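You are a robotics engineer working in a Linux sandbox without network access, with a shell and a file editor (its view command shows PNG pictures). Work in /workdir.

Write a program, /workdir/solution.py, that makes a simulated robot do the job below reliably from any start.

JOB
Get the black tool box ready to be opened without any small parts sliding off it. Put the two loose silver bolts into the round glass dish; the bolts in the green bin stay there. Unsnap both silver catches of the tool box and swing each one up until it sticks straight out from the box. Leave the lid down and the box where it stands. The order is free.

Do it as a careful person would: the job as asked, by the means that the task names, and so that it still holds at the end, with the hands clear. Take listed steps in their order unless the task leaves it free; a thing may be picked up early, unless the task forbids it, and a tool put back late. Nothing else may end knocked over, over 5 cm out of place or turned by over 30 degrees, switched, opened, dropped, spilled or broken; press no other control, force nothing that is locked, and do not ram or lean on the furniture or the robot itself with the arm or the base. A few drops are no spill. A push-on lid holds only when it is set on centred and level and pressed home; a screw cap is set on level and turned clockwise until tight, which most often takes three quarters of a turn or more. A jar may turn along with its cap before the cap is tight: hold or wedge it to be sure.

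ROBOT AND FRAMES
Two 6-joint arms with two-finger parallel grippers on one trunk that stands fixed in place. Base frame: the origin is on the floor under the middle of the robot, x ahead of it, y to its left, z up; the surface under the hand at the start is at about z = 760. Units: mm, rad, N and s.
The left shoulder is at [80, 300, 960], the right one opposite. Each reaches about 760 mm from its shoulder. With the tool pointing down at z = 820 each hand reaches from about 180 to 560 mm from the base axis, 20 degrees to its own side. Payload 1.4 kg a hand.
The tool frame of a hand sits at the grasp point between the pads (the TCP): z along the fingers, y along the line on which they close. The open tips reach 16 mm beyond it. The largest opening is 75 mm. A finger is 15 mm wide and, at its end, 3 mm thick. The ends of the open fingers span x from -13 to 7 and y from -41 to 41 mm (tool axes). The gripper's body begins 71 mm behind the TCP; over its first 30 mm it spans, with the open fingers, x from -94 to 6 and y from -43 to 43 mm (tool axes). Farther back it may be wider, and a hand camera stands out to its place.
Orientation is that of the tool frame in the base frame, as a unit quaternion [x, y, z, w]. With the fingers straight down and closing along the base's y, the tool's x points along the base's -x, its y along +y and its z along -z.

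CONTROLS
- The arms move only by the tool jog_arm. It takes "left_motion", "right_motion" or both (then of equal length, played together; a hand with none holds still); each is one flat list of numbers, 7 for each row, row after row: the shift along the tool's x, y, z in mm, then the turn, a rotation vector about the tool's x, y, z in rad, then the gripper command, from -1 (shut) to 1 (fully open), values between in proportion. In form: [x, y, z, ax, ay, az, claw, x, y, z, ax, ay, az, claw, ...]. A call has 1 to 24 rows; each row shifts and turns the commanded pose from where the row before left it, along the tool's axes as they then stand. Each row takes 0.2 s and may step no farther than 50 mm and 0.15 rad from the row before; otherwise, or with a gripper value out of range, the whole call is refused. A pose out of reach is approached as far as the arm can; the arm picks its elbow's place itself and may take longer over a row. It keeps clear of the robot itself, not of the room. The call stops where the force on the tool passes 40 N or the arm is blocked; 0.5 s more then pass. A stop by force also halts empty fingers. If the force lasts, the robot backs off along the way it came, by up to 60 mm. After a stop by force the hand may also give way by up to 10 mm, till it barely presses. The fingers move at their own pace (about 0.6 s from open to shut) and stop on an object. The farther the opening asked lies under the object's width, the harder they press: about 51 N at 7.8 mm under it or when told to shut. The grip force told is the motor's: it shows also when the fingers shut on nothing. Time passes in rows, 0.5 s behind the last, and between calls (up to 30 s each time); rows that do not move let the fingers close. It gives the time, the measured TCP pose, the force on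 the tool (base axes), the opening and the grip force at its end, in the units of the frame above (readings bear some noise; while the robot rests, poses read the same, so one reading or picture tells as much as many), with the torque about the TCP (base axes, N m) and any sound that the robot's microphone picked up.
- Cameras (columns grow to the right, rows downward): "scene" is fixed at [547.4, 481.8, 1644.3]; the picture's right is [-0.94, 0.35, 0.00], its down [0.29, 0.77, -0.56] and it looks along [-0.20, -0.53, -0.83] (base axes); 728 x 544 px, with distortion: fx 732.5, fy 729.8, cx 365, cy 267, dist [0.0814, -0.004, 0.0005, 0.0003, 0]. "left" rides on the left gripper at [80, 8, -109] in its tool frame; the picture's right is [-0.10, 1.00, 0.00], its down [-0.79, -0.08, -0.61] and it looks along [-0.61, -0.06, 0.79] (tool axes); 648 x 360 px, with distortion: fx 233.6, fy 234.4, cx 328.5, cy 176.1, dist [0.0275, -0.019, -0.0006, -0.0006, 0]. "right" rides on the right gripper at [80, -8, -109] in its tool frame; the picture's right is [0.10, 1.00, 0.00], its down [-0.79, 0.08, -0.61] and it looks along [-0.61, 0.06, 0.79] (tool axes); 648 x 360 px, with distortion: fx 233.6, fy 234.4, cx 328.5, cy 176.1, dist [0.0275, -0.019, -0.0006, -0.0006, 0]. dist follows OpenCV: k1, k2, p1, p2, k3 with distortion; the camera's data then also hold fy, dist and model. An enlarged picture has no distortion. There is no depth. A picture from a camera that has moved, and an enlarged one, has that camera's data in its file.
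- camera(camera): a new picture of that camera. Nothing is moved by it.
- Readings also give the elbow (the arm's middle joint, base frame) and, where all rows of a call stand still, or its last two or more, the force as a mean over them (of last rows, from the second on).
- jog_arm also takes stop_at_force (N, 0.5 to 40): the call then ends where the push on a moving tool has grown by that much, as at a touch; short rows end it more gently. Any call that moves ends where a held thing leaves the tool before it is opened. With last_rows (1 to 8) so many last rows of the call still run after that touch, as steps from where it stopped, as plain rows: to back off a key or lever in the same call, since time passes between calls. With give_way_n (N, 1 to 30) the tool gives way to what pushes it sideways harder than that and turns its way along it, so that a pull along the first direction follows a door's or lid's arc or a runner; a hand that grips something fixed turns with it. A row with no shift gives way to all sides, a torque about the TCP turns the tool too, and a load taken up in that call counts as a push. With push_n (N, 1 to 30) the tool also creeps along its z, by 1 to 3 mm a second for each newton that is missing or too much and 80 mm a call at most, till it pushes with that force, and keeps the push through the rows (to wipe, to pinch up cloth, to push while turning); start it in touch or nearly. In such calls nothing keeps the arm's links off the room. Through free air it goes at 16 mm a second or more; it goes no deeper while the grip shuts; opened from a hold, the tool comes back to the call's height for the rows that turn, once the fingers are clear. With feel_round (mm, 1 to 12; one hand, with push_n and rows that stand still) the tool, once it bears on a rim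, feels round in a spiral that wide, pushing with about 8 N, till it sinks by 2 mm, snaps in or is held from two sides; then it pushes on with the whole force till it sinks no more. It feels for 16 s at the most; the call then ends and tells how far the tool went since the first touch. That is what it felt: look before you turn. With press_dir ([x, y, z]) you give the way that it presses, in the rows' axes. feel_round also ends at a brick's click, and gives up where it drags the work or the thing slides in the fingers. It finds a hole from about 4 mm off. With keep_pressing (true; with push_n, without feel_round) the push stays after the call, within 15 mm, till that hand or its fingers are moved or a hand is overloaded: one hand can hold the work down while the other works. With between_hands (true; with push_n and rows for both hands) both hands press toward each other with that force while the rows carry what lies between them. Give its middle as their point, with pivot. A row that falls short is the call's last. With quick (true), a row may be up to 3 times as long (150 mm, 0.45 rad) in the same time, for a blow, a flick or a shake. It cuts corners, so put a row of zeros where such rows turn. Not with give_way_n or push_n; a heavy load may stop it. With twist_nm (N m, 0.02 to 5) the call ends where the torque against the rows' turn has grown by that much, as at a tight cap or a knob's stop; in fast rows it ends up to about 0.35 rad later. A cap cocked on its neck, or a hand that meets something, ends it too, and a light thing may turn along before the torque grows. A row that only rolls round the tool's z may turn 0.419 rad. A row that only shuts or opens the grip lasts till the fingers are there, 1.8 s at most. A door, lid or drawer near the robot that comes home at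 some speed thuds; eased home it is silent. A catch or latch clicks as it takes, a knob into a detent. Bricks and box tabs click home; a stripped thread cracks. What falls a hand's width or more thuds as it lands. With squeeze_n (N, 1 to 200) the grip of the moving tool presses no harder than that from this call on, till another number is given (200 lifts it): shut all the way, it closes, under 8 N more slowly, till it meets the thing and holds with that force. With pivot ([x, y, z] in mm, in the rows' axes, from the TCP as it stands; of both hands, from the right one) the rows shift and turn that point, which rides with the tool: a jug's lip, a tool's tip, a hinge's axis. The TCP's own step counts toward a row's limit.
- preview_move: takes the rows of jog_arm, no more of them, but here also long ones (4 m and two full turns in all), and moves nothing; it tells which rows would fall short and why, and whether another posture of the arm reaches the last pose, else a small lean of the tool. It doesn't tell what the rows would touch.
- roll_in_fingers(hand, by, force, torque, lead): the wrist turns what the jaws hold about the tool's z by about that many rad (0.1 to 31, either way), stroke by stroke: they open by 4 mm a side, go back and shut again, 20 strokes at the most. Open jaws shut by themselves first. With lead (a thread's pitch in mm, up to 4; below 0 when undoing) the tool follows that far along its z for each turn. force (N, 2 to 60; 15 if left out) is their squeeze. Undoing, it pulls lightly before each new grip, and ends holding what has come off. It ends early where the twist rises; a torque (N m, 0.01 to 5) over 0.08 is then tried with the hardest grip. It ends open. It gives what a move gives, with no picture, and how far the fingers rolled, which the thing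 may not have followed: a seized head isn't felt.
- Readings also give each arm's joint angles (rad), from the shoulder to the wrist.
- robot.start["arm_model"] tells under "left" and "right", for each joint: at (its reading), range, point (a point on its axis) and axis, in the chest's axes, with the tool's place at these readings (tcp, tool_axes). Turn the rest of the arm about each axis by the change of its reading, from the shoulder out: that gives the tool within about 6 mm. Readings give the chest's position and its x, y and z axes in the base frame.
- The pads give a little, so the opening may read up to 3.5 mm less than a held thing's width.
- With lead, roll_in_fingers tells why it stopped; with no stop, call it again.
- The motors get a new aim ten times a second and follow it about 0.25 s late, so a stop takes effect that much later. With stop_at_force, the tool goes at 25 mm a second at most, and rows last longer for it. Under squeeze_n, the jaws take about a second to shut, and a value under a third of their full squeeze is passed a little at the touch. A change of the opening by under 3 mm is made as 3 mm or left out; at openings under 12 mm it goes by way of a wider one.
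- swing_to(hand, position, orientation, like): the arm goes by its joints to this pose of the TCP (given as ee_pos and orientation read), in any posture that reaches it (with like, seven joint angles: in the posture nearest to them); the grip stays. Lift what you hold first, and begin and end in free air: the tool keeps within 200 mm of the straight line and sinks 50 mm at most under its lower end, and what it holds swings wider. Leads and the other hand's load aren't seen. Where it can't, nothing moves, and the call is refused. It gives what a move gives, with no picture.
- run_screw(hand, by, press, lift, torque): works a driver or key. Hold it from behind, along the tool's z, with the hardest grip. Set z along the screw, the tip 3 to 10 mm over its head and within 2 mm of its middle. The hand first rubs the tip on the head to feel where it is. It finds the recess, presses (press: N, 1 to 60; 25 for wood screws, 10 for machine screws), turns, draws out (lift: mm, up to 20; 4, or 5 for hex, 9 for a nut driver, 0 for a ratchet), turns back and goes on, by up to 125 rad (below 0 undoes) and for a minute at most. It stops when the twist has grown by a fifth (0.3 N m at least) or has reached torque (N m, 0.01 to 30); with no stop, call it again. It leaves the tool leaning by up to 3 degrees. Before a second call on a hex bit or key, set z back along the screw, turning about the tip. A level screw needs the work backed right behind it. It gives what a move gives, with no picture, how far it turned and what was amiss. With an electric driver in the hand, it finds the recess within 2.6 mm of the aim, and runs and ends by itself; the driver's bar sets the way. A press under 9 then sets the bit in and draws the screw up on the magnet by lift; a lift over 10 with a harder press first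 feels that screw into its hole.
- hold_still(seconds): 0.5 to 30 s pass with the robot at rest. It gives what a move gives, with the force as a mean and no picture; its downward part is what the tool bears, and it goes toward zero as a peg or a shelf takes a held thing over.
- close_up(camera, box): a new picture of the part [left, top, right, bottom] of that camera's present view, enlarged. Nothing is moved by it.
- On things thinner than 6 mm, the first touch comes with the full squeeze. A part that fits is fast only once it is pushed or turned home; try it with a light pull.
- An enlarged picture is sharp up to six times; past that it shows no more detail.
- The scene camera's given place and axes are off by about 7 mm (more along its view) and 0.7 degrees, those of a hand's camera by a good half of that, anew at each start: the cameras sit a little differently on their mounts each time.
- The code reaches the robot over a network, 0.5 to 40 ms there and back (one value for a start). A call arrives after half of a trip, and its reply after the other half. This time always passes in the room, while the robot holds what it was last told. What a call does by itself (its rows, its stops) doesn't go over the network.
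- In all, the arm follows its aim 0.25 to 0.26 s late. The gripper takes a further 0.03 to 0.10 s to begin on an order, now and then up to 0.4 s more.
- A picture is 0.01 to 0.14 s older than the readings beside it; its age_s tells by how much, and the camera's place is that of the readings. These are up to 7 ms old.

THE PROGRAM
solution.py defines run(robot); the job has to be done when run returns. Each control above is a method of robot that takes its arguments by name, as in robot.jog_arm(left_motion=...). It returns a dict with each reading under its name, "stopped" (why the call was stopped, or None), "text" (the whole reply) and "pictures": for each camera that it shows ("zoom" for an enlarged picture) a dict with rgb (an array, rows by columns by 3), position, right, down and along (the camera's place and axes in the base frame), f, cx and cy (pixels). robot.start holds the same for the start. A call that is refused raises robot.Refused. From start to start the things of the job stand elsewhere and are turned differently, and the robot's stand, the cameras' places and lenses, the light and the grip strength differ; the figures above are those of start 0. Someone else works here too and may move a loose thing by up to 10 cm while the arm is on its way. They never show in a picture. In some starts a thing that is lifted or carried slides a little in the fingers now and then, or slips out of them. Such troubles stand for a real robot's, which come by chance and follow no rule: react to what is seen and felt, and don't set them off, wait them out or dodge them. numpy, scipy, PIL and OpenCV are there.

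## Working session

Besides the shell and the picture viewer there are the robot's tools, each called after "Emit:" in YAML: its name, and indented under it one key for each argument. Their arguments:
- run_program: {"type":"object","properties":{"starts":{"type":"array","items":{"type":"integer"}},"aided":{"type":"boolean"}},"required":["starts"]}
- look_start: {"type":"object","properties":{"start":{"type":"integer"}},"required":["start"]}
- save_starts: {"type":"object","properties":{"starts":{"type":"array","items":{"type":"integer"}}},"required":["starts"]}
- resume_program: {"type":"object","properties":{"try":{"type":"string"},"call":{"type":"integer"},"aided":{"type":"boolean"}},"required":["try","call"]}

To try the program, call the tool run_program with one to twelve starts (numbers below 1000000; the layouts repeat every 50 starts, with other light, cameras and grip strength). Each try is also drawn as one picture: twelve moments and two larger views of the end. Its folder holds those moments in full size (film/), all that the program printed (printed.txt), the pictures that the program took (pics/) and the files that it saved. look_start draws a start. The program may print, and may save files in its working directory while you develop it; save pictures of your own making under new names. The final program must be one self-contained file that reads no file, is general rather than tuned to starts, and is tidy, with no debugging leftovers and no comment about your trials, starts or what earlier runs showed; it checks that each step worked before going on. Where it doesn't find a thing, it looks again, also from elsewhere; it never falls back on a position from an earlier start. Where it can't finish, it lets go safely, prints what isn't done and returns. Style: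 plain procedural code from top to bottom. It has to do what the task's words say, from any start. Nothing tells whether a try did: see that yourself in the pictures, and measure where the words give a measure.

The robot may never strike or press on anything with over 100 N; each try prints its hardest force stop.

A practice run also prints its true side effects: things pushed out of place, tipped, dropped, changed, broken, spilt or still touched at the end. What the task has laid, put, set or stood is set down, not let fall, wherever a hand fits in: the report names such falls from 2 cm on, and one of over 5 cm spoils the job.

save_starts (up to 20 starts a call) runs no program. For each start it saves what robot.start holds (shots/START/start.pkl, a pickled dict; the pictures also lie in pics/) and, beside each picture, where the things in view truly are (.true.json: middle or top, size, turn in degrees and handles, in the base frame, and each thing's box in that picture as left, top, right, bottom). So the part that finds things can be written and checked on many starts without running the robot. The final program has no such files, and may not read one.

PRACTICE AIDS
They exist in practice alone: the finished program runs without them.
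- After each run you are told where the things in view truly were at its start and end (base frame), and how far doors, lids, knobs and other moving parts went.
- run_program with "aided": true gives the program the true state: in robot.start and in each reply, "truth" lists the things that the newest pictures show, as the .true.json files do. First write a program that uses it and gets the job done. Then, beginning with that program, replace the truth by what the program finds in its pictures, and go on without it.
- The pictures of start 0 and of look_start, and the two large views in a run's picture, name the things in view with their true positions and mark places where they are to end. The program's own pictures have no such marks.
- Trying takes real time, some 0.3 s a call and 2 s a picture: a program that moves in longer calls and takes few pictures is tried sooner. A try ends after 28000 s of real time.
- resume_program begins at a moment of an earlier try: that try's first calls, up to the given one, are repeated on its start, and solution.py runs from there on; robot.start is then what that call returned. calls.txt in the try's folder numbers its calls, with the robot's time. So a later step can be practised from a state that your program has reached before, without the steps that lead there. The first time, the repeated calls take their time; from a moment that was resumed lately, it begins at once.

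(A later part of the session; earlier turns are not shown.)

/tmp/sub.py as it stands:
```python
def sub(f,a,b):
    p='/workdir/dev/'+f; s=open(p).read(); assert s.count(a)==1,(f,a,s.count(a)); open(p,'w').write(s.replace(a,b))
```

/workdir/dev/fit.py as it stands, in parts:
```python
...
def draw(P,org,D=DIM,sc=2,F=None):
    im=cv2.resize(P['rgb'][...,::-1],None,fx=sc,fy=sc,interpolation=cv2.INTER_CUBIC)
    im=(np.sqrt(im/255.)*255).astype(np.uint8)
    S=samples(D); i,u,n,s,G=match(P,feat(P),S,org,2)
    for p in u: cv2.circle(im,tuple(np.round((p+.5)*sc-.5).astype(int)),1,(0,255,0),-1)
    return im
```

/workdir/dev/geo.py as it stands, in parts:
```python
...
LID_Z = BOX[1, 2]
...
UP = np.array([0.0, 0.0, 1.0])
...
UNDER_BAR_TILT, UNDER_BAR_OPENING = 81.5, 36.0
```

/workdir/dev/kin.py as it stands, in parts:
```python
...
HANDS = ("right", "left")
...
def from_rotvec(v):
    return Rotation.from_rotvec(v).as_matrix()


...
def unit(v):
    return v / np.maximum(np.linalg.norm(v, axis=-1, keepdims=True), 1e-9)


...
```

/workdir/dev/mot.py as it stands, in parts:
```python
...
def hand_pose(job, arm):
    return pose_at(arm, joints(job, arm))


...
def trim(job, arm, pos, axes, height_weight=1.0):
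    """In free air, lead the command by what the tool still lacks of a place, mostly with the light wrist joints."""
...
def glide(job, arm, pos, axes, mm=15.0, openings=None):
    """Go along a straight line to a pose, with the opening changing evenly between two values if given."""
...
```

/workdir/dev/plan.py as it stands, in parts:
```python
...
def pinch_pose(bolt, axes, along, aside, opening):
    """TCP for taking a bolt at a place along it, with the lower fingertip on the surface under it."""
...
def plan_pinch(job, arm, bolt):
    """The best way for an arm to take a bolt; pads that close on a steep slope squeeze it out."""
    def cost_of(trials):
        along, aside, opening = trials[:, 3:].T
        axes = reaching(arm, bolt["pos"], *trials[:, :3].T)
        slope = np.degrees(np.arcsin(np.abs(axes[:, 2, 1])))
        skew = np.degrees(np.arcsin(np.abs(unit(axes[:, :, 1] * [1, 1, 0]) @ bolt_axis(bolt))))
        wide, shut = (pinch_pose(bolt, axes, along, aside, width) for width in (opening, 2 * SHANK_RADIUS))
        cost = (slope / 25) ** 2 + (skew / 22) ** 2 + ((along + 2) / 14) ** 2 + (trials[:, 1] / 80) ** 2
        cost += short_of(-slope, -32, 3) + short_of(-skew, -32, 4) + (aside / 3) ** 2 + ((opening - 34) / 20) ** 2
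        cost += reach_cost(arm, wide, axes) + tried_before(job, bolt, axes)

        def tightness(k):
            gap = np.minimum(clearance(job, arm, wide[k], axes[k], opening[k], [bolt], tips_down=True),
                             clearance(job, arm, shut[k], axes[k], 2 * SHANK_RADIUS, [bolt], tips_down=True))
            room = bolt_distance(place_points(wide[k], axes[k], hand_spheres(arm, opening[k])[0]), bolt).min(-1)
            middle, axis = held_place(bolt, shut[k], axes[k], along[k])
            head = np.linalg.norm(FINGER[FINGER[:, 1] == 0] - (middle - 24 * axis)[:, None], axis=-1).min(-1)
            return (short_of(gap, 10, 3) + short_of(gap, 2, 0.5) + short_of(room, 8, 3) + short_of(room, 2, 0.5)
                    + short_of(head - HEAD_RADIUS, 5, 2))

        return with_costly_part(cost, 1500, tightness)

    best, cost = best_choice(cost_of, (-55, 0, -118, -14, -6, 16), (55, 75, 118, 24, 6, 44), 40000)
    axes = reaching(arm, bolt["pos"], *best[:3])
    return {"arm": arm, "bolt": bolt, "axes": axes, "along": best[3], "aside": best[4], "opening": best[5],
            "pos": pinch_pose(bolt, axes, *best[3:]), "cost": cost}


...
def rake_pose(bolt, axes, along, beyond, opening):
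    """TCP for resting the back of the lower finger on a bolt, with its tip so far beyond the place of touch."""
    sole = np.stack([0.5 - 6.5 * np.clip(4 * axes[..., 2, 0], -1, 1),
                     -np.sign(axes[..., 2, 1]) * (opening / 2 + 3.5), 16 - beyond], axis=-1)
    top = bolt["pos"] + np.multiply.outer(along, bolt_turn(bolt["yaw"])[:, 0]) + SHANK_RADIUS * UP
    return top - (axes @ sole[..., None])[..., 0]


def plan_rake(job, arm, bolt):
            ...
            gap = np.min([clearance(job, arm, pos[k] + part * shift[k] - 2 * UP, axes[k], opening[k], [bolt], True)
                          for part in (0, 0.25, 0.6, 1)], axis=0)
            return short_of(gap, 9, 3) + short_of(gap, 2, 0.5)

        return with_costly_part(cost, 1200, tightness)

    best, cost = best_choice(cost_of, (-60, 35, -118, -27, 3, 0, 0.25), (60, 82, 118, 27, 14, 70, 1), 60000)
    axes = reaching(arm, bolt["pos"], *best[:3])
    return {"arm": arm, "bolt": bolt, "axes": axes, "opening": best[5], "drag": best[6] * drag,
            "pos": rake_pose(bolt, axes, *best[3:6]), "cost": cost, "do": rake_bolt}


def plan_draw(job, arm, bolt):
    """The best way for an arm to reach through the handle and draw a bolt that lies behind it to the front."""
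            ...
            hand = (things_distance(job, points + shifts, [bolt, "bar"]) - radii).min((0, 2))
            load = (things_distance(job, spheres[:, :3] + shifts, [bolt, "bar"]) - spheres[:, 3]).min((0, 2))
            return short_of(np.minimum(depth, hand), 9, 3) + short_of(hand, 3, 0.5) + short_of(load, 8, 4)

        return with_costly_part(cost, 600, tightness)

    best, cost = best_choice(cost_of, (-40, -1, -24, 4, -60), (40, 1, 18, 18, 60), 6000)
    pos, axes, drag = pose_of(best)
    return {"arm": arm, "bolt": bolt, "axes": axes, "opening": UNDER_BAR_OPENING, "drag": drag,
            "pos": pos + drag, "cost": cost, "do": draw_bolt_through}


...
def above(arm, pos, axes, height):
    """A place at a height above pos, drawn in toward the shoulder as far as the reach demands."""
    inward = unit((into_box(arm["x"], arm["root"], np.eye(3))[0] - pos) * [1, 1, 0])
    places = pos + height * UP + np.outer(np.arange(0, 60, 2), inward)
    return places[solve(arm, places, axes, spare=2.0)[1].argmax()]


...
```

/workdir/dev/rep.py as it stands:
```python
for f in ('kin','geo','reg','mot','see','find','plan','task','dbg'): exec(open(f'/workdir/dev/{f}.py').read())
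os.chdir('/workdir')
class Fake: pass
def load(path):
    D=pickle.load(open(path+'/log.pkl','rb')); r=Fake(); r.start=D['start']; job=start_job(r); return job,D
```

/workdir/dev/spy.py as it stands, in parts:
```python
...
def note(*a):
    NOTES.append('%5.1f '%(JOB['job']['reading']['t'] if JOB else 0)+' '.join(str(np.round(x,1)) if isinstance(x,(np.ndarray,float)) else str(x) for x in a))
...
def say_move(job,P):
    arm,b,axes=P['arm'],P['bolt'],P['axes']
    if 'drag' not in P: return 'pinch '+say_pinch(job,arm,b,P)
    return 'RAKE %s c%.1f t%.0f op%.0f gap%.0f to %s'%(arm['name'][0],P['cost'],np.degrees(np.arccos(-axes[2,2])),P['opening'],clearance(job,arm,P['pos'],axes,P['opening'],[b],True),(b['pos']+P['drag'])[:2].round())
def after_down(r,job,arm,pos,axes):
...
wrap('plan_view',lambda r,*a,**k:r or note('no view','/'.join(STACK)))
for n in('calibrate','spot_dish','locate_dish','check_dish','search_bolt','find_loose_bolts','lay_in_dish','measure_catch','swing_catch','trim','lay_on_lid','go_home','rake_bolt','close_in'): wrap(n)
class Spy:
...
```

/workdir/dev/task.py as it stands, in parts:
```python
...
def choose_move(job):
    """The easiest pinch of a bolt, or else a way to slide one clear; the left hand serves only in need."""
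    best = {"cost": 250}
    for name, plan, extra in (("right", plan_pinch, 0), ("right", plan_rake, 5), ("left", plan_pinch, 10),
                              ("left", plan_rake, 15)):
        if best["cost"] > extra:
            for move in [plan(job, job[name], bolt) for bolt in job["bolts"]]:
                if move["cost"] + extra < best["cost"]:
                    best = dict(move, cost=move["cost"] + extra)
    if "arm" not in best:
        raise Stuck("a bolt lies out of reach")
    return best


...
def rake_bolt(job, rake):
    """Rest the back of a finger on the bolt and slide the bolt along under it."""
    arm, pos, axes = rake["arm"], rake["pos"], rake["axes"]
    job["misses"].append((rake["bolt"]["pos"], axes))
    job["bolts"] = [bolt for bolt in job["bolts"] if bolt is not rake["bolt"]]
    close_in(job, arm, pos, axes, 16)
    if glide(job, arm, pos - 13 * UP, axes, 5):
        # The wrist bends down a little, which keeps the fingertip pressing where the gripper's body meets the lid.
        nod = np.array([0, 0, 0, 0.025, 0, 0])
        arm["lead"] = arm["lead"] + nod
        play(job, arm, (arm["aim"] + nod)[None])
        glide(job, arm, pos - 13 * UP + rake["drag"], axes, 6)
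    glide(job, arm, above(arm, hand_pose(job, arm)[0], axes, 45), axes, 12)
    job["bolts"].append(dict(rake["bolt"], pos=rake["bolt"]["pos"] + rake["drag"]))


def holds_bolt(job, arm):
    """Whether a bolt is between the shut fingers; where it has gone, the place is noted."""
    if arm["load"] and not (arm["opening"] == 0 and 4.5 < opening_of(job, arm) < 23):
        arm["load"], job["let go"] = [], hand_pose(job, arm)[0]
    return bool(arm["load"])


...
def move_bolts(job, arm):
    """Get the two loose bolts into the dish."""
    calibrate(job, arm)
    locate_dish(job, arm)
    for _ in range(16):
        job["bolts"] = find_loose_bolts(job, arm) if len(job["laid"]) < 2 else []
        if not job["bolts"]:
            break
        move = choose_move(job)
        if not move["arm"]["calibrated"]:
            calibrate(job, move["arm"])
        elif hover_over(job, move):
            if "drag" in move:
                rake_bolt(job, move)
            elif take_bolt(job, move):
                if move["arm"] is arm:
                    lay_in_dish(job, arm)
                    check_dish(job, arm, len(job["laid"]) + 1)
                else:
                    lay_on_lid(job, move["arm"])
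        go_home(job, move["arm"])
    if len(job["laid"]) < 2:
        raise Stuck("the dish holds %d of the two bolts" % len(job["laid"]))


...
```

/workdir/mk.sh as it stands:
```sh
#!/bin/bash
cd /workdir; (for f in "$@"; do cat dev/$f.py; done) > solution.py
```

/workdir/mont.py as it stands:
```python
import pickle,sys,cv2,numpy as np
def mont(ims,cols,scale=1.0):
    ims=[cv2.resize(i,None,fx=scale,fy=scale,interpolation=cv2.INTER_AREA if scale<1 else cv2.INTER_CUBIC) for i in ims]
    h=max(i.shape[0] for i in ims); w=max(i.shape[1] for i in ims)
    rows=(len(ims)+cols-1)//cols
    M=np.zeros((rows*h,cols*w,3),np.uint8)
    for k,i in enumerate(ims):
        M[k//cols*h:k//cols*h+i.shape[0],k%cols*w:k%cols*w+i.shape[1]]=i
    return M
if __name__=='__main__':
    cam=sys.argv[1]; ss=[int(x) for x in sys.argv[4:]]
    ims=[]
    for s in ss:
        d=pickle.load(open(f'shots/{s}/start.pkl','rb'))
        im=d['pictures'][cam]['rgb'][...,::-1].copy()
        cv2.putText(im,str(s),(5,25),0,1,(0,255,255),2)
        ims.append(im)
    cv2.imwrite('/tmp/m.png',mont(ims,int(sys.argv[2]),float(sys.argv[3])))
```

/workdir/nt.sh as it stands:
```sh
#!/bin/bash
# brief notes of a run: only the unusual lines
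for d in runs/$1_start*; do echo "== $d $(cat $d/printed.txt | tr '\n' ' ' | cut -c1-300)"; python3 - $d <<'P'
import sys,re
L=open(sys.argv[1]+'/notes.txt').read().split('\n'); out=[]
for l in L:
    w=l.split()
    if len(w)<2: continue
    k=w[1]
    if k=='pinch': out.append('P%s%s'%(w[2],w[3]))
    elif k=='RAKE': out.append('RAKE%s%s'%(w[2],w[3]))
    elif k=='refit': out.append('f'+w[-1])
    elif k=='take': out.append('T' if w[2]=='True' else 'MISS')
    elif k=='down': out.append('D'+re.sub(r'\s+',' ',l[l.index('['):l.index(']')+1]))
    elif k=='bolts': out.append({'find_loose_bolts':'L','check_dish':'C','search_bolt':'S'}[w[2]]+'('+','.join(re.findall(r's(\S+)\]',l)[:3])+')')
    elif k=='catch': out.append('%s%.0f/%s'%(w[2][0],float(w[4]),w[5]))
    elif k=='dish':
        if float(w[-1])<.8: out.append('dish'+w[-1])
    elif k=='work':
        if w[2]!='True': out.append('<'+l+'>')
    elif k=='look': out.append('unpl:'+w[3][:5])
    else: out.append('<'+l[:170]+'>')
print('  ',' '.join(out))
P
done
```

```bash
cd /workdir; python3 - <<'E'
exec(open('/tmp/sub.py').read())
sub('plan.py','''    return {"arm": arm, "bolt": bolt, "axes": axes, "opening": best[5], "drag": best[6] * drag,
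            "pos": rake_pose(bolt, axes, *best[3:6]), "cost": cost, "do": rake_bolt}''','''    return {"kind": "rake", "arm": arm, "bolt": bolt, "axes": axes, "opening": best[5], "drag": best[6] * drag,
            "pos": rake_pose(bolt, axes, *best[3:6]), "cost": cost}''')
sub('plan.py','''    return {"arm": arm, "bolt": bolt, "axes": axes, "opening": UNDER_BAR_OPENING, "drag": drag,
            "pos": pos + drag, "cost": cost, "do": draw_bolt_through}''','''    return {"kind": "draw", "arm": arm, "bolt": bolt, "axes": axes, "opening": UNDER_BAR_OPENING, "drag": drag,
            "pos": pos + drag, "cost": cost}''')
sub('plan.py','''    return {"arm": arm, "bolt": bolt, "axes": axes, "along": best[3], "aside": best[4], "opening": best[5],
            "pos": pinch_pose(bolt, axes, *best[3:]), "cost": cost}''','''    return {"kind": "pinch", "arm": arm, "bolt": bolt, "axes": axes, "along": best[3], "aside": best[4],
            "opening": best[5], "pos": pinch_pose(bolt, axes, *best[3:]), "cost": cost}''')
sub('task.py','''    for name, plan, extra in (("right", plan_pinch, 0), ("right", plan_rake, 5), ("left", plan_pinch, 10),
                              ("left", plan_rake, 15)):''','''    for name, plan, extra in (("right", plan_pinch, 0), ("right", plan_rake, 5), ("right", plan_draw, 8),
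                              ("left", plan_pinch, 10), ("left", plan_rake, 15), ("left", plan_draw, 15)):''')
sub('task.py','''def holds_bolt(job, arm):''','''def draw_through_handle(job, draw):
    """Slide the lower finger under the handle's bar onto the bolt, press on it and draw it out to the front."""
    arm, front, axes, drag = (draw[key] for key in ("arm", "pos", "axes", "drag"))
    nod = from_rotvec(np.radians(2.5) * unit(np.cross(UP, axes[:, 2])))
    raised, pressing = nod.T @ axes, nod @ axes
    glide(job, arm, front + 5 * UP, raised, 8)
    for share in (0, 0.7):
        glide(job, arm, front - share * drag + 5 * UP, raised, 5)
        trim(job, arm, front - share * drag + 5 * UP, raised)
        if np.linalg.norm(hand_pose(job, arm)[0] - front + share * drag - 5 * UP) > 5:
            break
    else:
        glide(job, arm, front - drag + 5 * UP, raised, 5)
        glide(job, arm, front - drag - 5 * UP, pressing, 5)
        glide(job, arm, front - 5 * UP, pressing, 5)
    glide(job, arm, front + 5 * UP, raised, 5)
    glide(job, arm, above(arm, front, axes, 45), axes, 12)


def slide_bolt(job, move):
    """Slide a bolt to a better place, where it is taken to lie until it has been looked for again."""
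    bolt = move["bolt"]
    job["misses"].append((bolt["pos"], move["axes"]))
    if move["kind"] == "rake":
        rake_bolt(job, move)
    else:
        draw_through_handle(job, move)
    bolt["pos"] = bolt["pos"] + move["drag"]


def holds_bolt(job, arm):''')
sub('task.py','''    job["misses"].append((rake["bolt"]["pos"], axes))
    job["bolts"] = [bolt for bolt in job["bolts"] if bolt is not rake["bolt"]]
''','')
sub('task.py','''    job["bolts"].append(dict(rake["bolt"], pos=rake["bolt"]["pos"] + rake["drag"]))
''','')
sub('task.py','''            if "drag" in move:
                rake_bolt(job, move)''','''            if move["kind"] != "pinch":
                slide_bolt(job, move)''')
sub('spy.py',"return 'RAKE %s c%.1f","return 'RAKE %s'%P['kind'][0]+'%s c%.1f")
sub('spy.py',"'rake_bolt','close_in'","'rake_bolt','draw_through_handle','close_in'")
E
cat > /tmp/t55.py <<'E'
exec(open('/workdir/dev/rep.py').read())
from multiprocessing import Pool
job,D=load('runs/014_start7')
def one(a):
    box,p,yaw=a
    b=dict(pos=np.r_[p,LID_Z+7],yaw=np.radians(yaw),floor=LID_Z); job['bolts']=[b]
    for h in HANDS: job[h]['x'][:]=0; job[h]['x'][:3]=np.r_[box,760]
    try: P=choose_move(job); return '%s%s%3.0f'%(P['arm']['name'][0],P['kind'][0].upper(),P['cost'])
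    except Stuck: return '  ---'
if __name__=='__main__':
  with Pool(int(sys.argv[1])) as pool:
    for box in [(679.5,0),(679.5,100)]:
        print(box)
        for x in (45,65,80):
            for yaw in (-58,20,100,170):
                print('x',x,'yaw %4d'%yaw,' | '.join(pool.map(one,[(box,(x,y),yaw) for y in (-80,-55,-30,-5,20)])),flush=True)
E
nproc; time OMP_NUM_THREADS=1 python3 /tmp/t55.py $(nproc)
```

```text
2
(679.5, 0)
x 45 yaw  -58 rR  5 | rR  5 | rD  8 | rD  8 | rD  8
x 45 yaw   20 rR  5 | rR  6 | rD  8 | rD  8 | rD  8
x 45 yaw  100 rR  5 | rR  5 | rR  7 | rD  8 | rD  8
x 45 yaw  170 rR  5 | rR  5 | rD  8 | rD  8 | rD  8
x 65 yaw  -58 rR  5 | rR  6 | rR  8 | rD  8 | rD  8
x 65 yaw   20 rR  5 | rR  5 | rD  8 | rD  8 | rD  8
x 65 yaw  100 rR  5 | rR  5 | rR  7 | rR 10 | rD 19
x 65 yaw  170 rR  5 | rR  5 | rR 10 | rD 11 | rD 10
x 80 yaw  -58 rR  5 | rR  6 | rR 10 | rD 28 | rD 17
x 80 yaw   20 rR  5 | rR  5 | rR  8 | rD 10 | rD 10
x 80 yaw  100 rR  5 | rR  5 | rR  7 | rR 12 | lR 20
x 80 yaw  170 rR  5 | rR  6 | rR 12 | lD 33 | rD 16
(679.5, 100)
x 45 yaw  -58 rR  5 | rR  7 | rD  8 | rD  9 | lD 15
x 45 yaw   20 rR  5 | rR  7 | rD 11 | rD  8 | rD  8
x 45 yaw  100 rR  5 | rR  6 | rR  8 | rD 12 | lD 15
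x 45 yaw  170 rR  5 | rR  7 | rD 11 | rD  9 | rD 12
x 65 yaw  -58 rR  6 | rR 11 | lD 15 | lD 15 | lD 15
x 65 yaw   20 rR  5 | rR  7 | lD 15 | rD 11 | rD 14
x 65 yaw  100 rR  6 | rR  7 | rR 12 | lD 28 | lR 19
x 65 yaw  170 rR  6 | rR 10 | lD 19 | rD 17 | lR 21
x 80 yaw  -58 rR  8 | rR 22 | lD 37 | lR 25 | lR 17
x 80 yaw   20 rR  6 | rR  7 | lD 16 | lD 17 | lD 17
Still running in the background as job /tmp/bash_jobs.1000/250219919b37 (pid 7124).
```

```bash
cd /workdir; kill -- -$(cat /tmp/bash_jobs.1000/250219919b37/pid); cat > dev/e14.py <<'E'
_cm=choose_move
def choose_move(job):
    if len(job['bolts'])==1:
        P=plan_draw(job,job['right'],job['bolts'][0])
        if P['cost']<25: note(say_move(job,P)); return P
    return _cm(job)
def open_catch(job,arm): pass
E
./mk.sh kin geo reg mot see find plan task dbg spy e14
```

```text
(no output)
```

Emit:
run_program:
  starts: [1003,2153,2203,2353,2403,2453,1824,2525,2237]
  aided: true

```text
start 1003: the program ran to its end; ended at 298 s after 176 calls; force stops 0; side effects: none; picture: runs/030_start1003/film.png
truly, at the start (base frame, mm): bolt middle [736.0, -3.0, 945.0], turned -58.0 degrees; glass dish middle [688.0, -425.0, 772.0], turned 51.0 degrees; bolt middle [612.0, 12.0, 945.0], turned -96.0 degrees; right tool box catch middle [569.0, -112.0, 870.0], turned to -0.0 degrees (shut 0.0, open 100.0); left tool box catch middle [569.0, 112.0, 870.0], turned to -0.0 degrees (shut 0.0, open 100.0); tool box lid middle [679.0, 0.0, 925.0], turned to -0.0 degrees (shut 0.0, open 105.0); tool box middle [675.0, 0.0, 820.0], turned -90.0 degrees
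truly, at the end (base frame, mm): bolt middle [690.0, -442.0, 773.0], turned -14.0 degrees; glass dish middle [688.0, -425.0, 772.0], turned 51.0 degrees; bolt middle [690.0, -414.0, 772.0], turned 169.0 degrees; right tool box catch middle [569.0, -112.0, 870.0], turned to -0.0 degrees (shut 0.0, open 100.0); left tool box catch middle [570.0, 112.0, 870.0], turned to -0.0 degrees (shut 0.0, open 100.0)
truly, parts that move: right tool box catch turns from 0 (shut) to 100 (open) degrees: -0 at the start, -0 to -0 on the way, -0 at the end; left tool box catch turns from 0 (shut) to 100 (open) degrees: -0 at the start, -0 to -0 on the way, -0 at the end; tool box lid turns from 0 (shut) to 105 (open) degrees: -0 at the start, -0 to -0 on the way, -0 at the end; lamp shade turns from 0 (shut) to 40 (open) degrees: 0 at the start, 0 to 0 on the way, 0 at the end

start 2153: the program ran to its end; ended at 214 s after 127 calls; force stops 0; side effects: none; picture: runs/030_start2153/film.png
truly, at the start (base frame, mm): bolt middle [736.0, -3.0, 945.0], turned -58.0 degrees; glass dish middle [688.0, -425.0, 772.0], turned 51.0 degrees; bolt middle [612.0, 12.0, 945.0], turned -96.0 degrees; right tool box catch middle [569.0, -112.0, 870.0], turned to -0.0 degrees (shut 0.0, open 100.0); left tool box catch middle [569.0, 112.0, 870.0], turned to -0.0 degrees (shut 0.0, open 100.0); debug probe middle [778.0, -354.0, 764.0], turned -90.0 degrees; tool box lid middle [679.0, 0.0, 925.0], turned to -0.0 degrees (shut 0.0, open 105.0); tool box middle [675.0, 0.0, 820.0], turned -90.0 degrees
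truly, at the end (base frame, mm): bolt middle [682.0, -413.0, 773.0], turned -173.0 degrees; glass dish middle [688.0, -425.0, 772.0], turned 51.0 degrees; bolt middle [685.0, -434.0, 773.0], turned -179.0 degrees; right tool box catch middle [569.0, -112.0, 870.0], turned to -0.0 degrees (shut 0.0, open 100.0); left tool box catch middle [569.0, 112.0, 870.0], turned to -0.0 degrees (shut 0.0, open 100.0)
truly, parts that move: right tool box catch turns from 0 (shut) to 100 (open) degrees: -0 at the start, -0 to -0 on the way, -0 at the end; left tool box catch turns from 0 (shut) to 100 (open) degrees: -0 at the start, -0 to -0 on the way, -0 at the end; tool box lid turns from 0 (shut) to 105 (open) degrees: -0 at the start, -0 to -0 on the way, -0 at the end

start 2203: the program ran to its end; ended at 143 s after 82 calls; force stops 0; side effects: none; picture: runs/030_start2203/film.png
truly, at the start (base frame, mm): bolt middle [736.0, -3.0, 945.0], turned -58.0 degrees; glass dish middle [688.0, -425.0, 772.0], turned 51.0 degrees; bolt middle [612.0, 12.0, 945.0], turned -96.0 degrees; right tool box catch middle [569.0, -112.0, 870.0], turned to -0.0 degrees (shut 0.0, open 100.0); left tool box catch middle [569.0, 112.0, 870.0], turned to -0.0 degrees (shut 0.0, open 100.0); tool box lid middle [679.0, 0.0, 925.0], turned to -0.0 degrees (shut 0.0, open 105.0); tool box middle [675.0, 0.0, 820.0], turned -90.0 degrees
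truly, at the end (base frame, mm): bolt middle [683.0, -438.0, 773.0], turned 145.0 degrees; glass dish middle [688.0, -425.0, 772.0], turned 51.0 degrees; bolt middle [693.0, -414.0, 773.0], turned 154.0 degrees; right tool box catch middle [568.0, -113.0, 870.0], turned to -0.0 degrees (shut 0.0, open 100.0); left tool box catch middle [567.0, 111.0, 870.0], turned to -0.0 degrees (shut 0.0, open 100.0)
truly, parts that move: right tool box catch turns from 0 (shut) to 100 (open) degrees: -0 at the start, -0 to -0 on the way, -0 at the end; left tool box catch turns from 0 (shut) to 100 (open) degrees: -0 at the start, -0 to -0 on the way, -0 at the end; tool box lid turns from 0 (shut) to 105 (open) degrees: -0 at the start, -0 to -0 on the way, -0 at the end; lamp shade turns from 0 (shut) to 40 (open) degrees: 0 at the start, 0 to 0 on the way, 0 at the end

start 2353: the program ran to its end; ended at 145 s after 84 calls; force stops 0; side effects: none; picture: runs/030_start2353/film.png
truly, at the start (base frame, mm): bolt middle [736.0, -3.0, 945.0], turned -58.0 degrees; glass dish middle [688.0, -425.0, 772.0], turned 51.0 degrees; bolt middle [612.0, 12.0, 945.0], turned -96.0 degrees; right tool box catch middle [569.0, -112.0, 870.0], turned to -0.0 degrees (shut 0.0, open 100.0); left tool box catch middle [569.0, 112.0, 870.0], turned to -0.0 degrees (shut 0.0, open 100.0); debug probe middle [778.0, -354.0, 764.0], turned -90.0 degrees; tool box lid middle [679.0, 0.0, 925.0], turned to -0.0 degrees (shut 0.0, open 105.0); tool box middle [675.0, 0.0, 820.0], turned -90.0 degrees
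truly, at the end (base frame, mm): bolt middle [688.0, -444.0, 773.0], turned -171.0 degrees; glass dish middle [688.0, -425.0, 772.0], turned 51.0 degrees; bolt middle [684.0, -414.0, 773.0], turned -167.0 degrees; right tool box catch middle [568.0, -113.0, 870.0], turned to -0.0 degrees (shut 0.0, open 100.0); left tool box catch middle [568.0, 111.0, 870.0], turned to -0.0 degrees (shut 0.0, open 100.0)
truly, parts that move: right tool box catch turns from 0 (shut) to 100 (open) degrees: -0 at the start, -0 to -0 on the way, -0 at the end; left tool box catch turns from 0 (shut) to 100 (open) degrees: -0 at the start, -0 to -0 on the way, -0 at the end; tool box lid turns from 0 (shut) to 105 (open) degrees: -0 at the start, -0 to -0 on the way, -0 at the end; lamp shade turns from 0 (shut) to 40 (open) degrees: 0 at the start, 0 to 0 on the way, 0 at the end

start 2403: the program ran to its end; ended at 144 s after 86 calls; force stops 0; side effects: none; picture: runs/030_start2403/film.png
truly, at the start (base frame, mm): bolt middle [736.0, -3.0, 945.0], turned -58.0 degrees; glass dish middle [688.0, -425.0, 772.0], turned 51.0 degrees; bolt middle [612.0, 12.0, 945.0], turned -96.0 degrees; right tool box catch middle [569.0, -112.0, 870.0], turned to -0.0 degrees (shut 0.0, open 100.0); left tool box catch middle [569.0, 112.0, 870.0], turned to -0.0 degrees (shut 0.0, open 100.0); debug probe middle [778.0, -354.0, 764.0], turned -90.0 degrees; tool box lid middle [679.0, 0.0, 925.0], turned to -0.0 degrees (shut 0.0, open 105.0); tool box middle [675.0, 0.0, 820.0], turned -90.0 degrees
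truly, at the end (base frame, mm): bolt middle [680.0, -416.0, 773.0], turned -170.0 degrees; glass dish middle [688.0, -425.0, 772.0], turned 51.0 degrees; bolt middle [690.0, -431.0, 773.0], turned -176.0 degrees; right tool box catch middle [568.0, -113.0, 870.0], turned to -0.0 degrees (shut 0.0, open 100.0); left tool box catch middle [567.0, 111.0, 870.0], turned to -0.0 degrees (shut 0.0, open 100.0)
truly, parts that move: right tool box catch turns from 0 (shut) to 100 (open) degrees: -0 at the start, -0 to -0 on the way, -0 at the end; left tool box catch turns from 0 (shut) to 100 (open) degrees: -0 at the start, -0 to -0 on the way, -0 at the end; tool box lid turns from 0 (shut) to 105 (open) degrees: -0 at the start, -0 to 0.1 on the way, -0 at the end; lamp shade turns from 0 (shut) to 40 (open) degrees: 0 at the start, 0 to 0 on the way, 0 at the end

start 2453: the program ran to its end; ended at 175 s after 106 calls; force stops 0; side effects: none; picture: runs/030_start2453/film.png
truly, at the start (base frame, mm): bolt middle [736.0, -3.0, 945.0], turned -58.0 degrees; glass dish middle [688.0, -425.0, 772.0], turned 51.0 degrees; bolt middle [612.0, 12.0, 945.0], turned -96.0 degrees; right tool box catch middle [569.0, -112.0, 870.0], turned to -0.0 degrees (shut 0.0, open 100.0); left tool box catch middle [569.0, 112.0, 870.0], turned to -0.0 degrees (shut 0.0, open 100.0); debug probe middle [778.0, -354.0, 764.0], turned -90.0 degrees; tool box lid middle [679.0, 0.0, 925.0], turned to -0.0 degrees (shut 0.0, open 105.0); tool box middle [675.0, 0.0, 820.0], turned -90.0 degrees
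truly, at the end (base frame, mm): bolt middle [690.0, -406.0, 772.0], turned 8.0 degrees; glass dish middle [688.0, -425.0, 772.0], turned 51.0 degrees; bolt middle [682.0, -433.0, 771.0], turned -179.0 degrees; right tool box catch middle [570.0, -112.0, 870.0], turned to -0.0 degrees (shut 0.0, open 100.0); left tool box catch middle [570.0, 112.0, 870.0], turned to -0.0 degrees (shut 0.0, open 100.0)
truly, parts that move: right tool box catch turns from 0 (shut) to 100 (open) degrees: -0 at the start, -0 to -0 on the way, -0 at the end; left tool box catch turns from 0 (shut) to 100 (open) degrees: -0 at the start, -0 to -0 on the way, -0 at the end; tool box lid turns from 0 (shut) to 105 (open) degrees: -0 at the start, -0 to -0 on the way, -0 at the end; lamp shade turns from 0 (shut) to 40 (open) degrees: 0 at the start, 0 to 0 on the way, 0 at the end

start 1824: the program ran to its end; ended at 141 s after 87 calls; force stops 0; side effects: none; picture: runs/030_start1824/film.png
truly, at the start (base frame, mm): bolt middle [638.0, 67.0, 945.0], turned -51.0 degrees; glass dish middle [490.0, -286.0, 772.0], turned 146.0 degrees; bolt middle [522.0, 59.0, 945.0], turned -136.0 degrees; right tool box catch middle [469.0, -12.0, 870.0], turned to -0.0 degrees (shut 0.0, open 100.0); left tool box catch middle [469.0, 212.0, 870.0], turned to -0.0 degrees (shut 0.0, open 100.0); debug probe middle [678.0, -254.0, 764.0], turned -90.0 degrees; tool box lid middle [579.0, 100.0, 925.0], turned to -0.0 degrees (shut 0.0, open 105.0); tool box middle [575.0, 100.0, 820.0], turned -90.0 degrees; cream debug wire middle [736.0, -169.0, 782.0]; blue debug wire middle [739.0, -170.0, 780.0]; purple debug wire middle [742.0, -172.0, 778.0]; red power plug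 middle [780.0, -345.0, 764.0], turned -90.0 degrees; flux brush middle [669.0, -560.0, 766.0], turned -90.0 degrees; orange jumper wire middle [759.0, -99.0, 849.0]; pink jumper wire middle [779.0, -73.0, 859.0]; long white jumper wire middle [777.0, -68.0, 864.0]
truly, at the end (base frame, mm): bolt middle [488.0, -297.0, 772.0], turned -23.0 degrees; glass dish middle [492.0, -286.0, 772.0], turned 146.0 degrees; bolt middle [500.0, -277.0, 773.0], turned 154.0 degrees; right tool box catch middle [469.0, -12.0, 870.0], turned to -0.0 degrees (shut 0.0, open 100.0); left tool box catch middle [469.0, 212.0, 870.0], turned to -0.0 degrees (shut 0.0, open 100.0); tool box lid middle [579.0, 100.0, 925.0], turned to -0.0 degrees (shut 0.0, open 105.0); tool box middle [576.0, 100.0, 820.0], turned -90.0 degrees
truly, parts that move: right tool box catch turns from 0 (shut) to 100 (open) degrees: -0 at the start, -0 to -0 on the way, -0 at the end; left tool box catch turns from 0 (shut) to 100 (open) degrees: -0 at the start, -0 to -0 on the way, -0 at the end; tool box lid turns from 0 (shut) to 105 (open) degrees: -0 at the start, -0 to -0 on the way, -0 at the end

start 2525: the program ran to its end; ended at 182 s after 106 calls; force stops 0; side effects: none; picture: runs/030_start2525/film.png
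truly, at the start (base frame, mm): bolt middle [563.0, -98.0, 945.0], turned 40.0 degrees; glass dish middle [570.0, -424.0, 772.0], turned 91.0 degrees; bolt middle [631.0, -33.0, 945.0], turned 59.0 degrees; right tool box catch middle [469.0, -112.0, 870.0], turned to -0.0 degrees (shut 0.0, open 100.0); left tool box catch middle [469.0, 112.0, 870.0], turned to -0.0 degrees (shut 0.0, open 100.0); debug probe middle [678.0, -354.0, 764.0], turned -90.0 degrees; tool box lid middle [579.0, 0.0, 925.0], turned to -0.0 degrees (shut 0.0, open 105.0); cream debug wire middle [736.0, -269.0, 782.0]; tool box middle [575.0, 0.0, 820.0], turned -90.0 degrees; green debug wire middle [740.0, -272.0, 785.0]; blue debug wire middle [739.0, -270.0, 780.0]; purple debug wire middle [742.0, -272.0, 778.0]; orange jumper wire middle [759.0, -199.0, 849.0]; long white jumper wire middle [777.0, -168.0, 864.0]; pink jumper wire middle [779.0, -173.0, 859.0]; small logic chip middle [804.0, -208.0, 886.0], turned -90.0 degrees
truly, at the end (base frame, mm): bolt middle [580.0, -427.0, 773.0], turned 42.0 degrees; glass dish middle [570.0, -424.0, 772.0], turned 91.0 degrees; bolt middle [565.0, -411.0, 772.0], turned 39.0 degrees; right tool box catch middle [470.0, -111.0, 870.0], turned to -0.0 degrees (shut 0.0, open 100.0); left tool box catch middle [472.0, 113.0, 870.0], turned to -0.0 degrees (shut 0.0, open 100.0); tool box lid middle [581.0, 1.0, 925.0], turned to -0.0 degrees (shut 0.0, open 105.0)
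truly, parts that move: right tool box catch turns from 0 (shut) to 100 (open) degrees: -0 at the start, -0 to -0 on the way, -0 at the end; left tool box catch turns from 0 (shut) to 100 (open) degrees: -0 at the start, -0 to -0 on the way, -0 at the end; tool box lid turns from 0 (shut) to 105 (open) degrees: -0 at the start, -0 to -0 on the way, -0 at the end; lamp shade turns from 0 (shut) to 40 (open) degrees: 0 at the start, 0 to 0 on the way, 0 at the end

start 2237: the program ran to its end; ended at 148 s after 91 calls; force stops 0; side effects: none; picture: runs/030_start2237/film.png
truly, at the start (base frame, mm): bolt middle [696.0, -32.0, 945.0], turned 171.0 degrees; glass dish middle [575.0, -397.0, 772.0], turned 18.0 degrees; bolt middle [583.0, -52.0, 945.0], turned -41.0 degrees; right tool box catch middle [519.0, -112.0, 870.0], turned to -0.0 degrees (shut 0.0, open 100.0); left tool box catch middle [519.0, 112.0, 870.0], turned to -0.0 degrees (shut 0.0, open 100.0); debug probe middle [728.0, -354.0, 764.0], turned -90.0 degrees; tool box lid middle [629.0, 0.0, 925.0], turned to -0.0 degrees (shut 0.0, open 105.0); tool box middle [625.0, 0.0, 820.0], turned -90.0 degrees; cream debug wire middle [786.0, -269.0, 782.0]; green debug wire middle [790.0, -272.0, 785.0]; blue debug wire middle [789.0, -270.0, 780.0]; purple debug wire middle [792.0, -272.0, 778.0]; orange jumper wire middle [809.0, -199.0, 849.0]
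truly, at the end (base frame, mm): bolt middle [569.0, -386.0, 773.0], turned -160.0 degrees; glass dish middle [575.0, -397.0, 772.0], turned 18.0 degrees; bolt middle [585.0, -405.0, 773.0], turned 28.0 degrees; right tool box catch middle [524.0, -106.0, 870.0], turned to -0.0 degrees (shut 0.0, open 100.0); left tool box catch middle [528.0, 118.0, 870.0], turned to -0.0 degrees (shut 0.0, open 100.0)
truly, parts that move: right tool box catch turns from 0 (shut) to 100 (open) degrees: -0 at the start, -0 to -0 on the way, -0 at the end; left tool box catch turns from 0 (shut) to 100 (open) degrees: -0 at the start, -0 to -0 on the way, -0 at the end; tool box lid turns from 0 (shut) to 105 (open) degrees: -0 at the start, -0 to -0 on the way, -0 at the end
```

```bash
cd /workdir; ./nt.sh 030; for d in runs/030_*; do echo $d; grep -A3 RAKE $d/notes.txt | grep -E "RAKE|bolts" | cut -c1-110; done
```

```text
== runs/030_start1003 
   dish0.65 L(1.19,1.16) Prc0.8 f0.83 T < 42.8 STOP lay_in_dish/travel stopped in row 6 (right hand): the held thing left the tool; the commanded pose is now the measured one [] [ -37.8 -184.9  237.9]> < 42.8 travel False lay_in_dish> C() C() C(0.32) C(0.28) L(1.18,1.14) Prc0.4 f0.76 T D[0.7 0.1 2.4] C(1.06,0.30) L(1.15) RAKEdrc0.0 f0.67 L(1.01) RAKEdrc12.6 f0.71 L(1.02) RAKErrc10.5 f0.75 L(1.04) RAKEdrc0.0 f0.73 L(1.06) Prc3.9 f0.71 T D[ 2.2 -0.3 4.4] C(1.09,1.07,0.32)
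== runs/030_start1824 
   L(1.25,1.22) Prc0.3 f0.76 T D[6.3 0.8 1.7] C(1.09) L(1.22) RAKEdrc0.1 f0.56 L(1.22) Prc1.7 f0.82 T D[-0.8 0.1 0.1] C(1.11,1.02)
== runs/030_start2153 
   dish0.73 L(1.20,1.11) Prc0.8 f0.83 T D[-1.7 -0.7 1.4] C(1.06) L(1.11) RAKEdrc0.0 f0.65 L(1.17) RAKEdrc10.5 f0.58 L(0.73) RAKEdrc5.3 f0.54 L(1.29) Prc0.4 f0.75 T D[0.8 0.1 6.6] C(1.01,0.97,0.31)
== runs/030_start2203 
   dish0.67 L(1.18,1.16) Prc0.8 f0.82 T D[ 0.6 -1.1 3. ] C(1.02) L(1.15) RAKEdrc0.0 f0.63 L(1.22) Prc2.8 f0.84 T D[ 2. -0.9 2. ] C(1.08,0.96)
== runs/030_start2237 
   L(1.20,1.19) Prc0.7 f0.86 T D[-0. -0.4 0.3] C(1.06,0.36,0.29) L(1.17) RAKEdrc6.5 f0.54 L(1.18) Prc0.3 f0.76 T D[ 2.1 -0.5 0.6] C(1.05,1.03,0.37)
== runs/030_start2353 
   dish0.75 L(1.18,1.16) Prc0.8 f0.86 T D[ 0.1 -1. 2.4] C(1.05,0.31) L(1.15) RAKEdrc0.0 f0.66 L(1.22) Prc3.4 f0.85 T D[ 1.5 -0.1 2.4] C(1.02,0.98)
== runs/030_start2403 
   dish0.61 L(1.12,0.91,0.45) Prc0.8 f0.86 T D[1.6 0.9 2.2] C(1.14) L(0.92,0.45) RAKEdrc0.0 f0.61 L(1.19,0.44) Prc3.9 f0.84 T D[0.4 0. 2.6] C(1.03,0.94)
== runs/030_start2453 
   dish0.67 L(1.08,1.03,0.42) Prc0.9 f0.84 < 42.1 STOP take_bolt stopped in row 5 (right hand): the held thing left the tool; the commanded pose is now the measured one [] [-76.9 -12.3 244.8]> MISS L(1.13,1.09,0.43) Prc0.5 f0.87 T D[0.9 0.4 1.9] C(1.02,0.28) L(1.06,0.44) RAKEdrc0.0 f0.67 L(1.22,0.46) Prc2.5 f0.76 T D[1.4 0.4 1.3] C(1.01,1.01,0.34)
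== runs/030_start2525 
   L(1.16,1.06) Prc0.1 f0.73 T D[ 1.4 -0.4 1.6] C(0.96,0.30,0.25) L(1.06) RAKEdrc0.5 f0.46 L(0.89) RAKEdrc0.4 f0.57 L(1.16) Prc0.5 f0.80 T D[ 3.8 -1.9 3.9] C(0.98,0.89,0.33)
runs/030_start1003
103.9 RAKE dr c0.0 t82 op36 gap6 to [-47.  -3.]
145.8 bolts find_loose_bolts #21 [64 95 y324 c0.08 s1.01]
145.8 RAKE dr c12.6 t82 op36 gap7 to [-28. 152.]
183.2 bolts find_loose_bolts #23 [0 136 y324 c0.11 s1.02]
183.2 RAKE rr c10.5 t71 op18 gap10 to [29. 95.]
214.4 bolts find_loose_bolts #25 [26 96 y325 c0.10 s1.04]
214.4 RAKE dr c0.0 t82 op36 gap6 to [-44.  96.]
251.8 bolts find_loose_bolts #27 [-24 89 y327 c0.12 s1.06]
runs/030_start1824
 61.6 RAKE dr c0.1 t82 op36 gap6 to [-46. -16.]
 99.4 bolts find_loose_bolts #11 [-39 -21 y308 c0.14 s1.22]
runs/030_start2153
 61.5 RAKE dr c0.0 t82 op36 gap6 to [-48.  -4.]
 99.6 bolts find_loose_bolts #11 [59 -72 y295 c0.07 s1.17]
 99.6 RAKE dr c10.5 t82 op36 gap1 to [ -49. -132.]
137.4 bolts find_loose_bolts #13 [16 -92 y262 c0.17 s0.73]
137.4 RAKE dr c5.3 t82 op36 gap3 to [ -56. -152.]
171.7 bolts find_loose_bolts #15 [-41 -139 y240 c0.05 s1.29]
runs/030_start2203
 61.0 RAKE dr c0.0 t82 op36 gap6 to [-47. -11.]
100.1 bolts find_loose_bolts #11 [-36 -15 y286 c0.09 s1.22]
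runs/030_start2237
 64.5 RAKE dr c6.5 t82 op36 gap7 to [-48.  -3.]
102.4 bolts find_loose_bolts #11 [-39 -18 y172 c0.10 s1.18]
runs/030_start2353
 62.0 RAKE dr c0.0 t82 op36 gap6 to [-47.  -3.]
100.2 bolts find_loose_bolts #11 [-36 -5 y291 c0.09 s1.22]
runs/030_start2403
 61.1 RAKE dr c0.0 t82 op36 gap6 to [-47.  -6.]
 99.7 bolts find_loose_bolts #11 [-33 -9 y286 c0.11 s1.19] [-9 -11 y271 c0.11 s0.44]
runs/030_start2453
 88.4 RAKE dr c0.0 t82 op36 gap6 to [-47.  -6.]
127.1 bolts find_loose_bolts #13 [-38 -11 y302 c0.16 s1.22] [-7 -39 y94 c0.34 s0.46]
runs/030_start2525
 64.0 RAKE dr c0.5 t82 op36 gap6 to [-48.  25.]
104.1 bolts find_loose_bolts #11 [37 -26 y56 c0.04 s0.89]
104.1 RAKE dr c0.4 t82 op36 gap7 to [-47.  20.]
138.3 bolts find_loose_bolts #13 [-39 14 y52 c0.07 s1.16]
```

```bash
cd /workdir; cat mk.sh; wc -l dev/{kin,geo,reg,mot,see,find,plan,task,dbg,spy}.py; ./mk.sh kin geo reg mot see find plan task dbg spy; wc -l solution.py; cat nt.sh
```

```text
#!/bin/bash
cd /workdir; (for f in "$@"; do cat dev/$f.py; done) > solution.py
   84 dev/kin.py
   28 dev/geo.py
  209 dev/reg.py
  205 dev/mot.py
   76 dev/see.py
  224 dev/find.py
  278 dev/plan.py
  363 dev/task.py
   66 dev/dbg.py
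   57 dev/spy.py
 1590 total
1590 solution.py
#!/bin/bash
# brief notes of a run: only the unusual lines
for d in runs/$1_start*; do echo "== $d $(cat $d/printed.txt | tr '\n' ' ' | cut -c1-300)"; python3 - $d <<'P'
import sys,re
L=open(sys.argv[1]+'/notes.txt').read().split('\n'); out=[]
for l in L:
    w=l.split()
    if len(w)<2: continue
    k=w[1]
    if k=='pinch': out.append('P%s%s'%(w[2],w[3]))
    elif k=='RAKE': out.append('RAKE%s%s'%(w[2],w[3]))
    elif k=='refit': out.append('f'+w[-1])
    elif k=='take': out.append('T' if w[2]=='True' else 'MISS')
    elif k=='down': out.append('D'+re.sub(r'\s+',' ',l[l.index('['):l.index(']')+1]))
    elif k=='bolts': out.append({'find_loose_bolts':'L','check_dish':'C','search_bolt':'S'}[w[2]]+'('+','.join(re.findall(r's(\S+)\]',l)[:3])+')')
    elif k=='catch': out.append('%s%.0f/%s'%(w[2][0],float(w[4]),w[5]))
    elif k=='dish':
        if float(w[-1])<.8: out.append('dish'+w[-1])
    elif k=='work':
        if w[2]!='True': out.append('<'+l+'>')
    elif k=='look': out.append('unpl:'+w[3][:5])
    else: out.append('<'+l[:170]+'>')
print('  ',' '.join(out))
P
done
```

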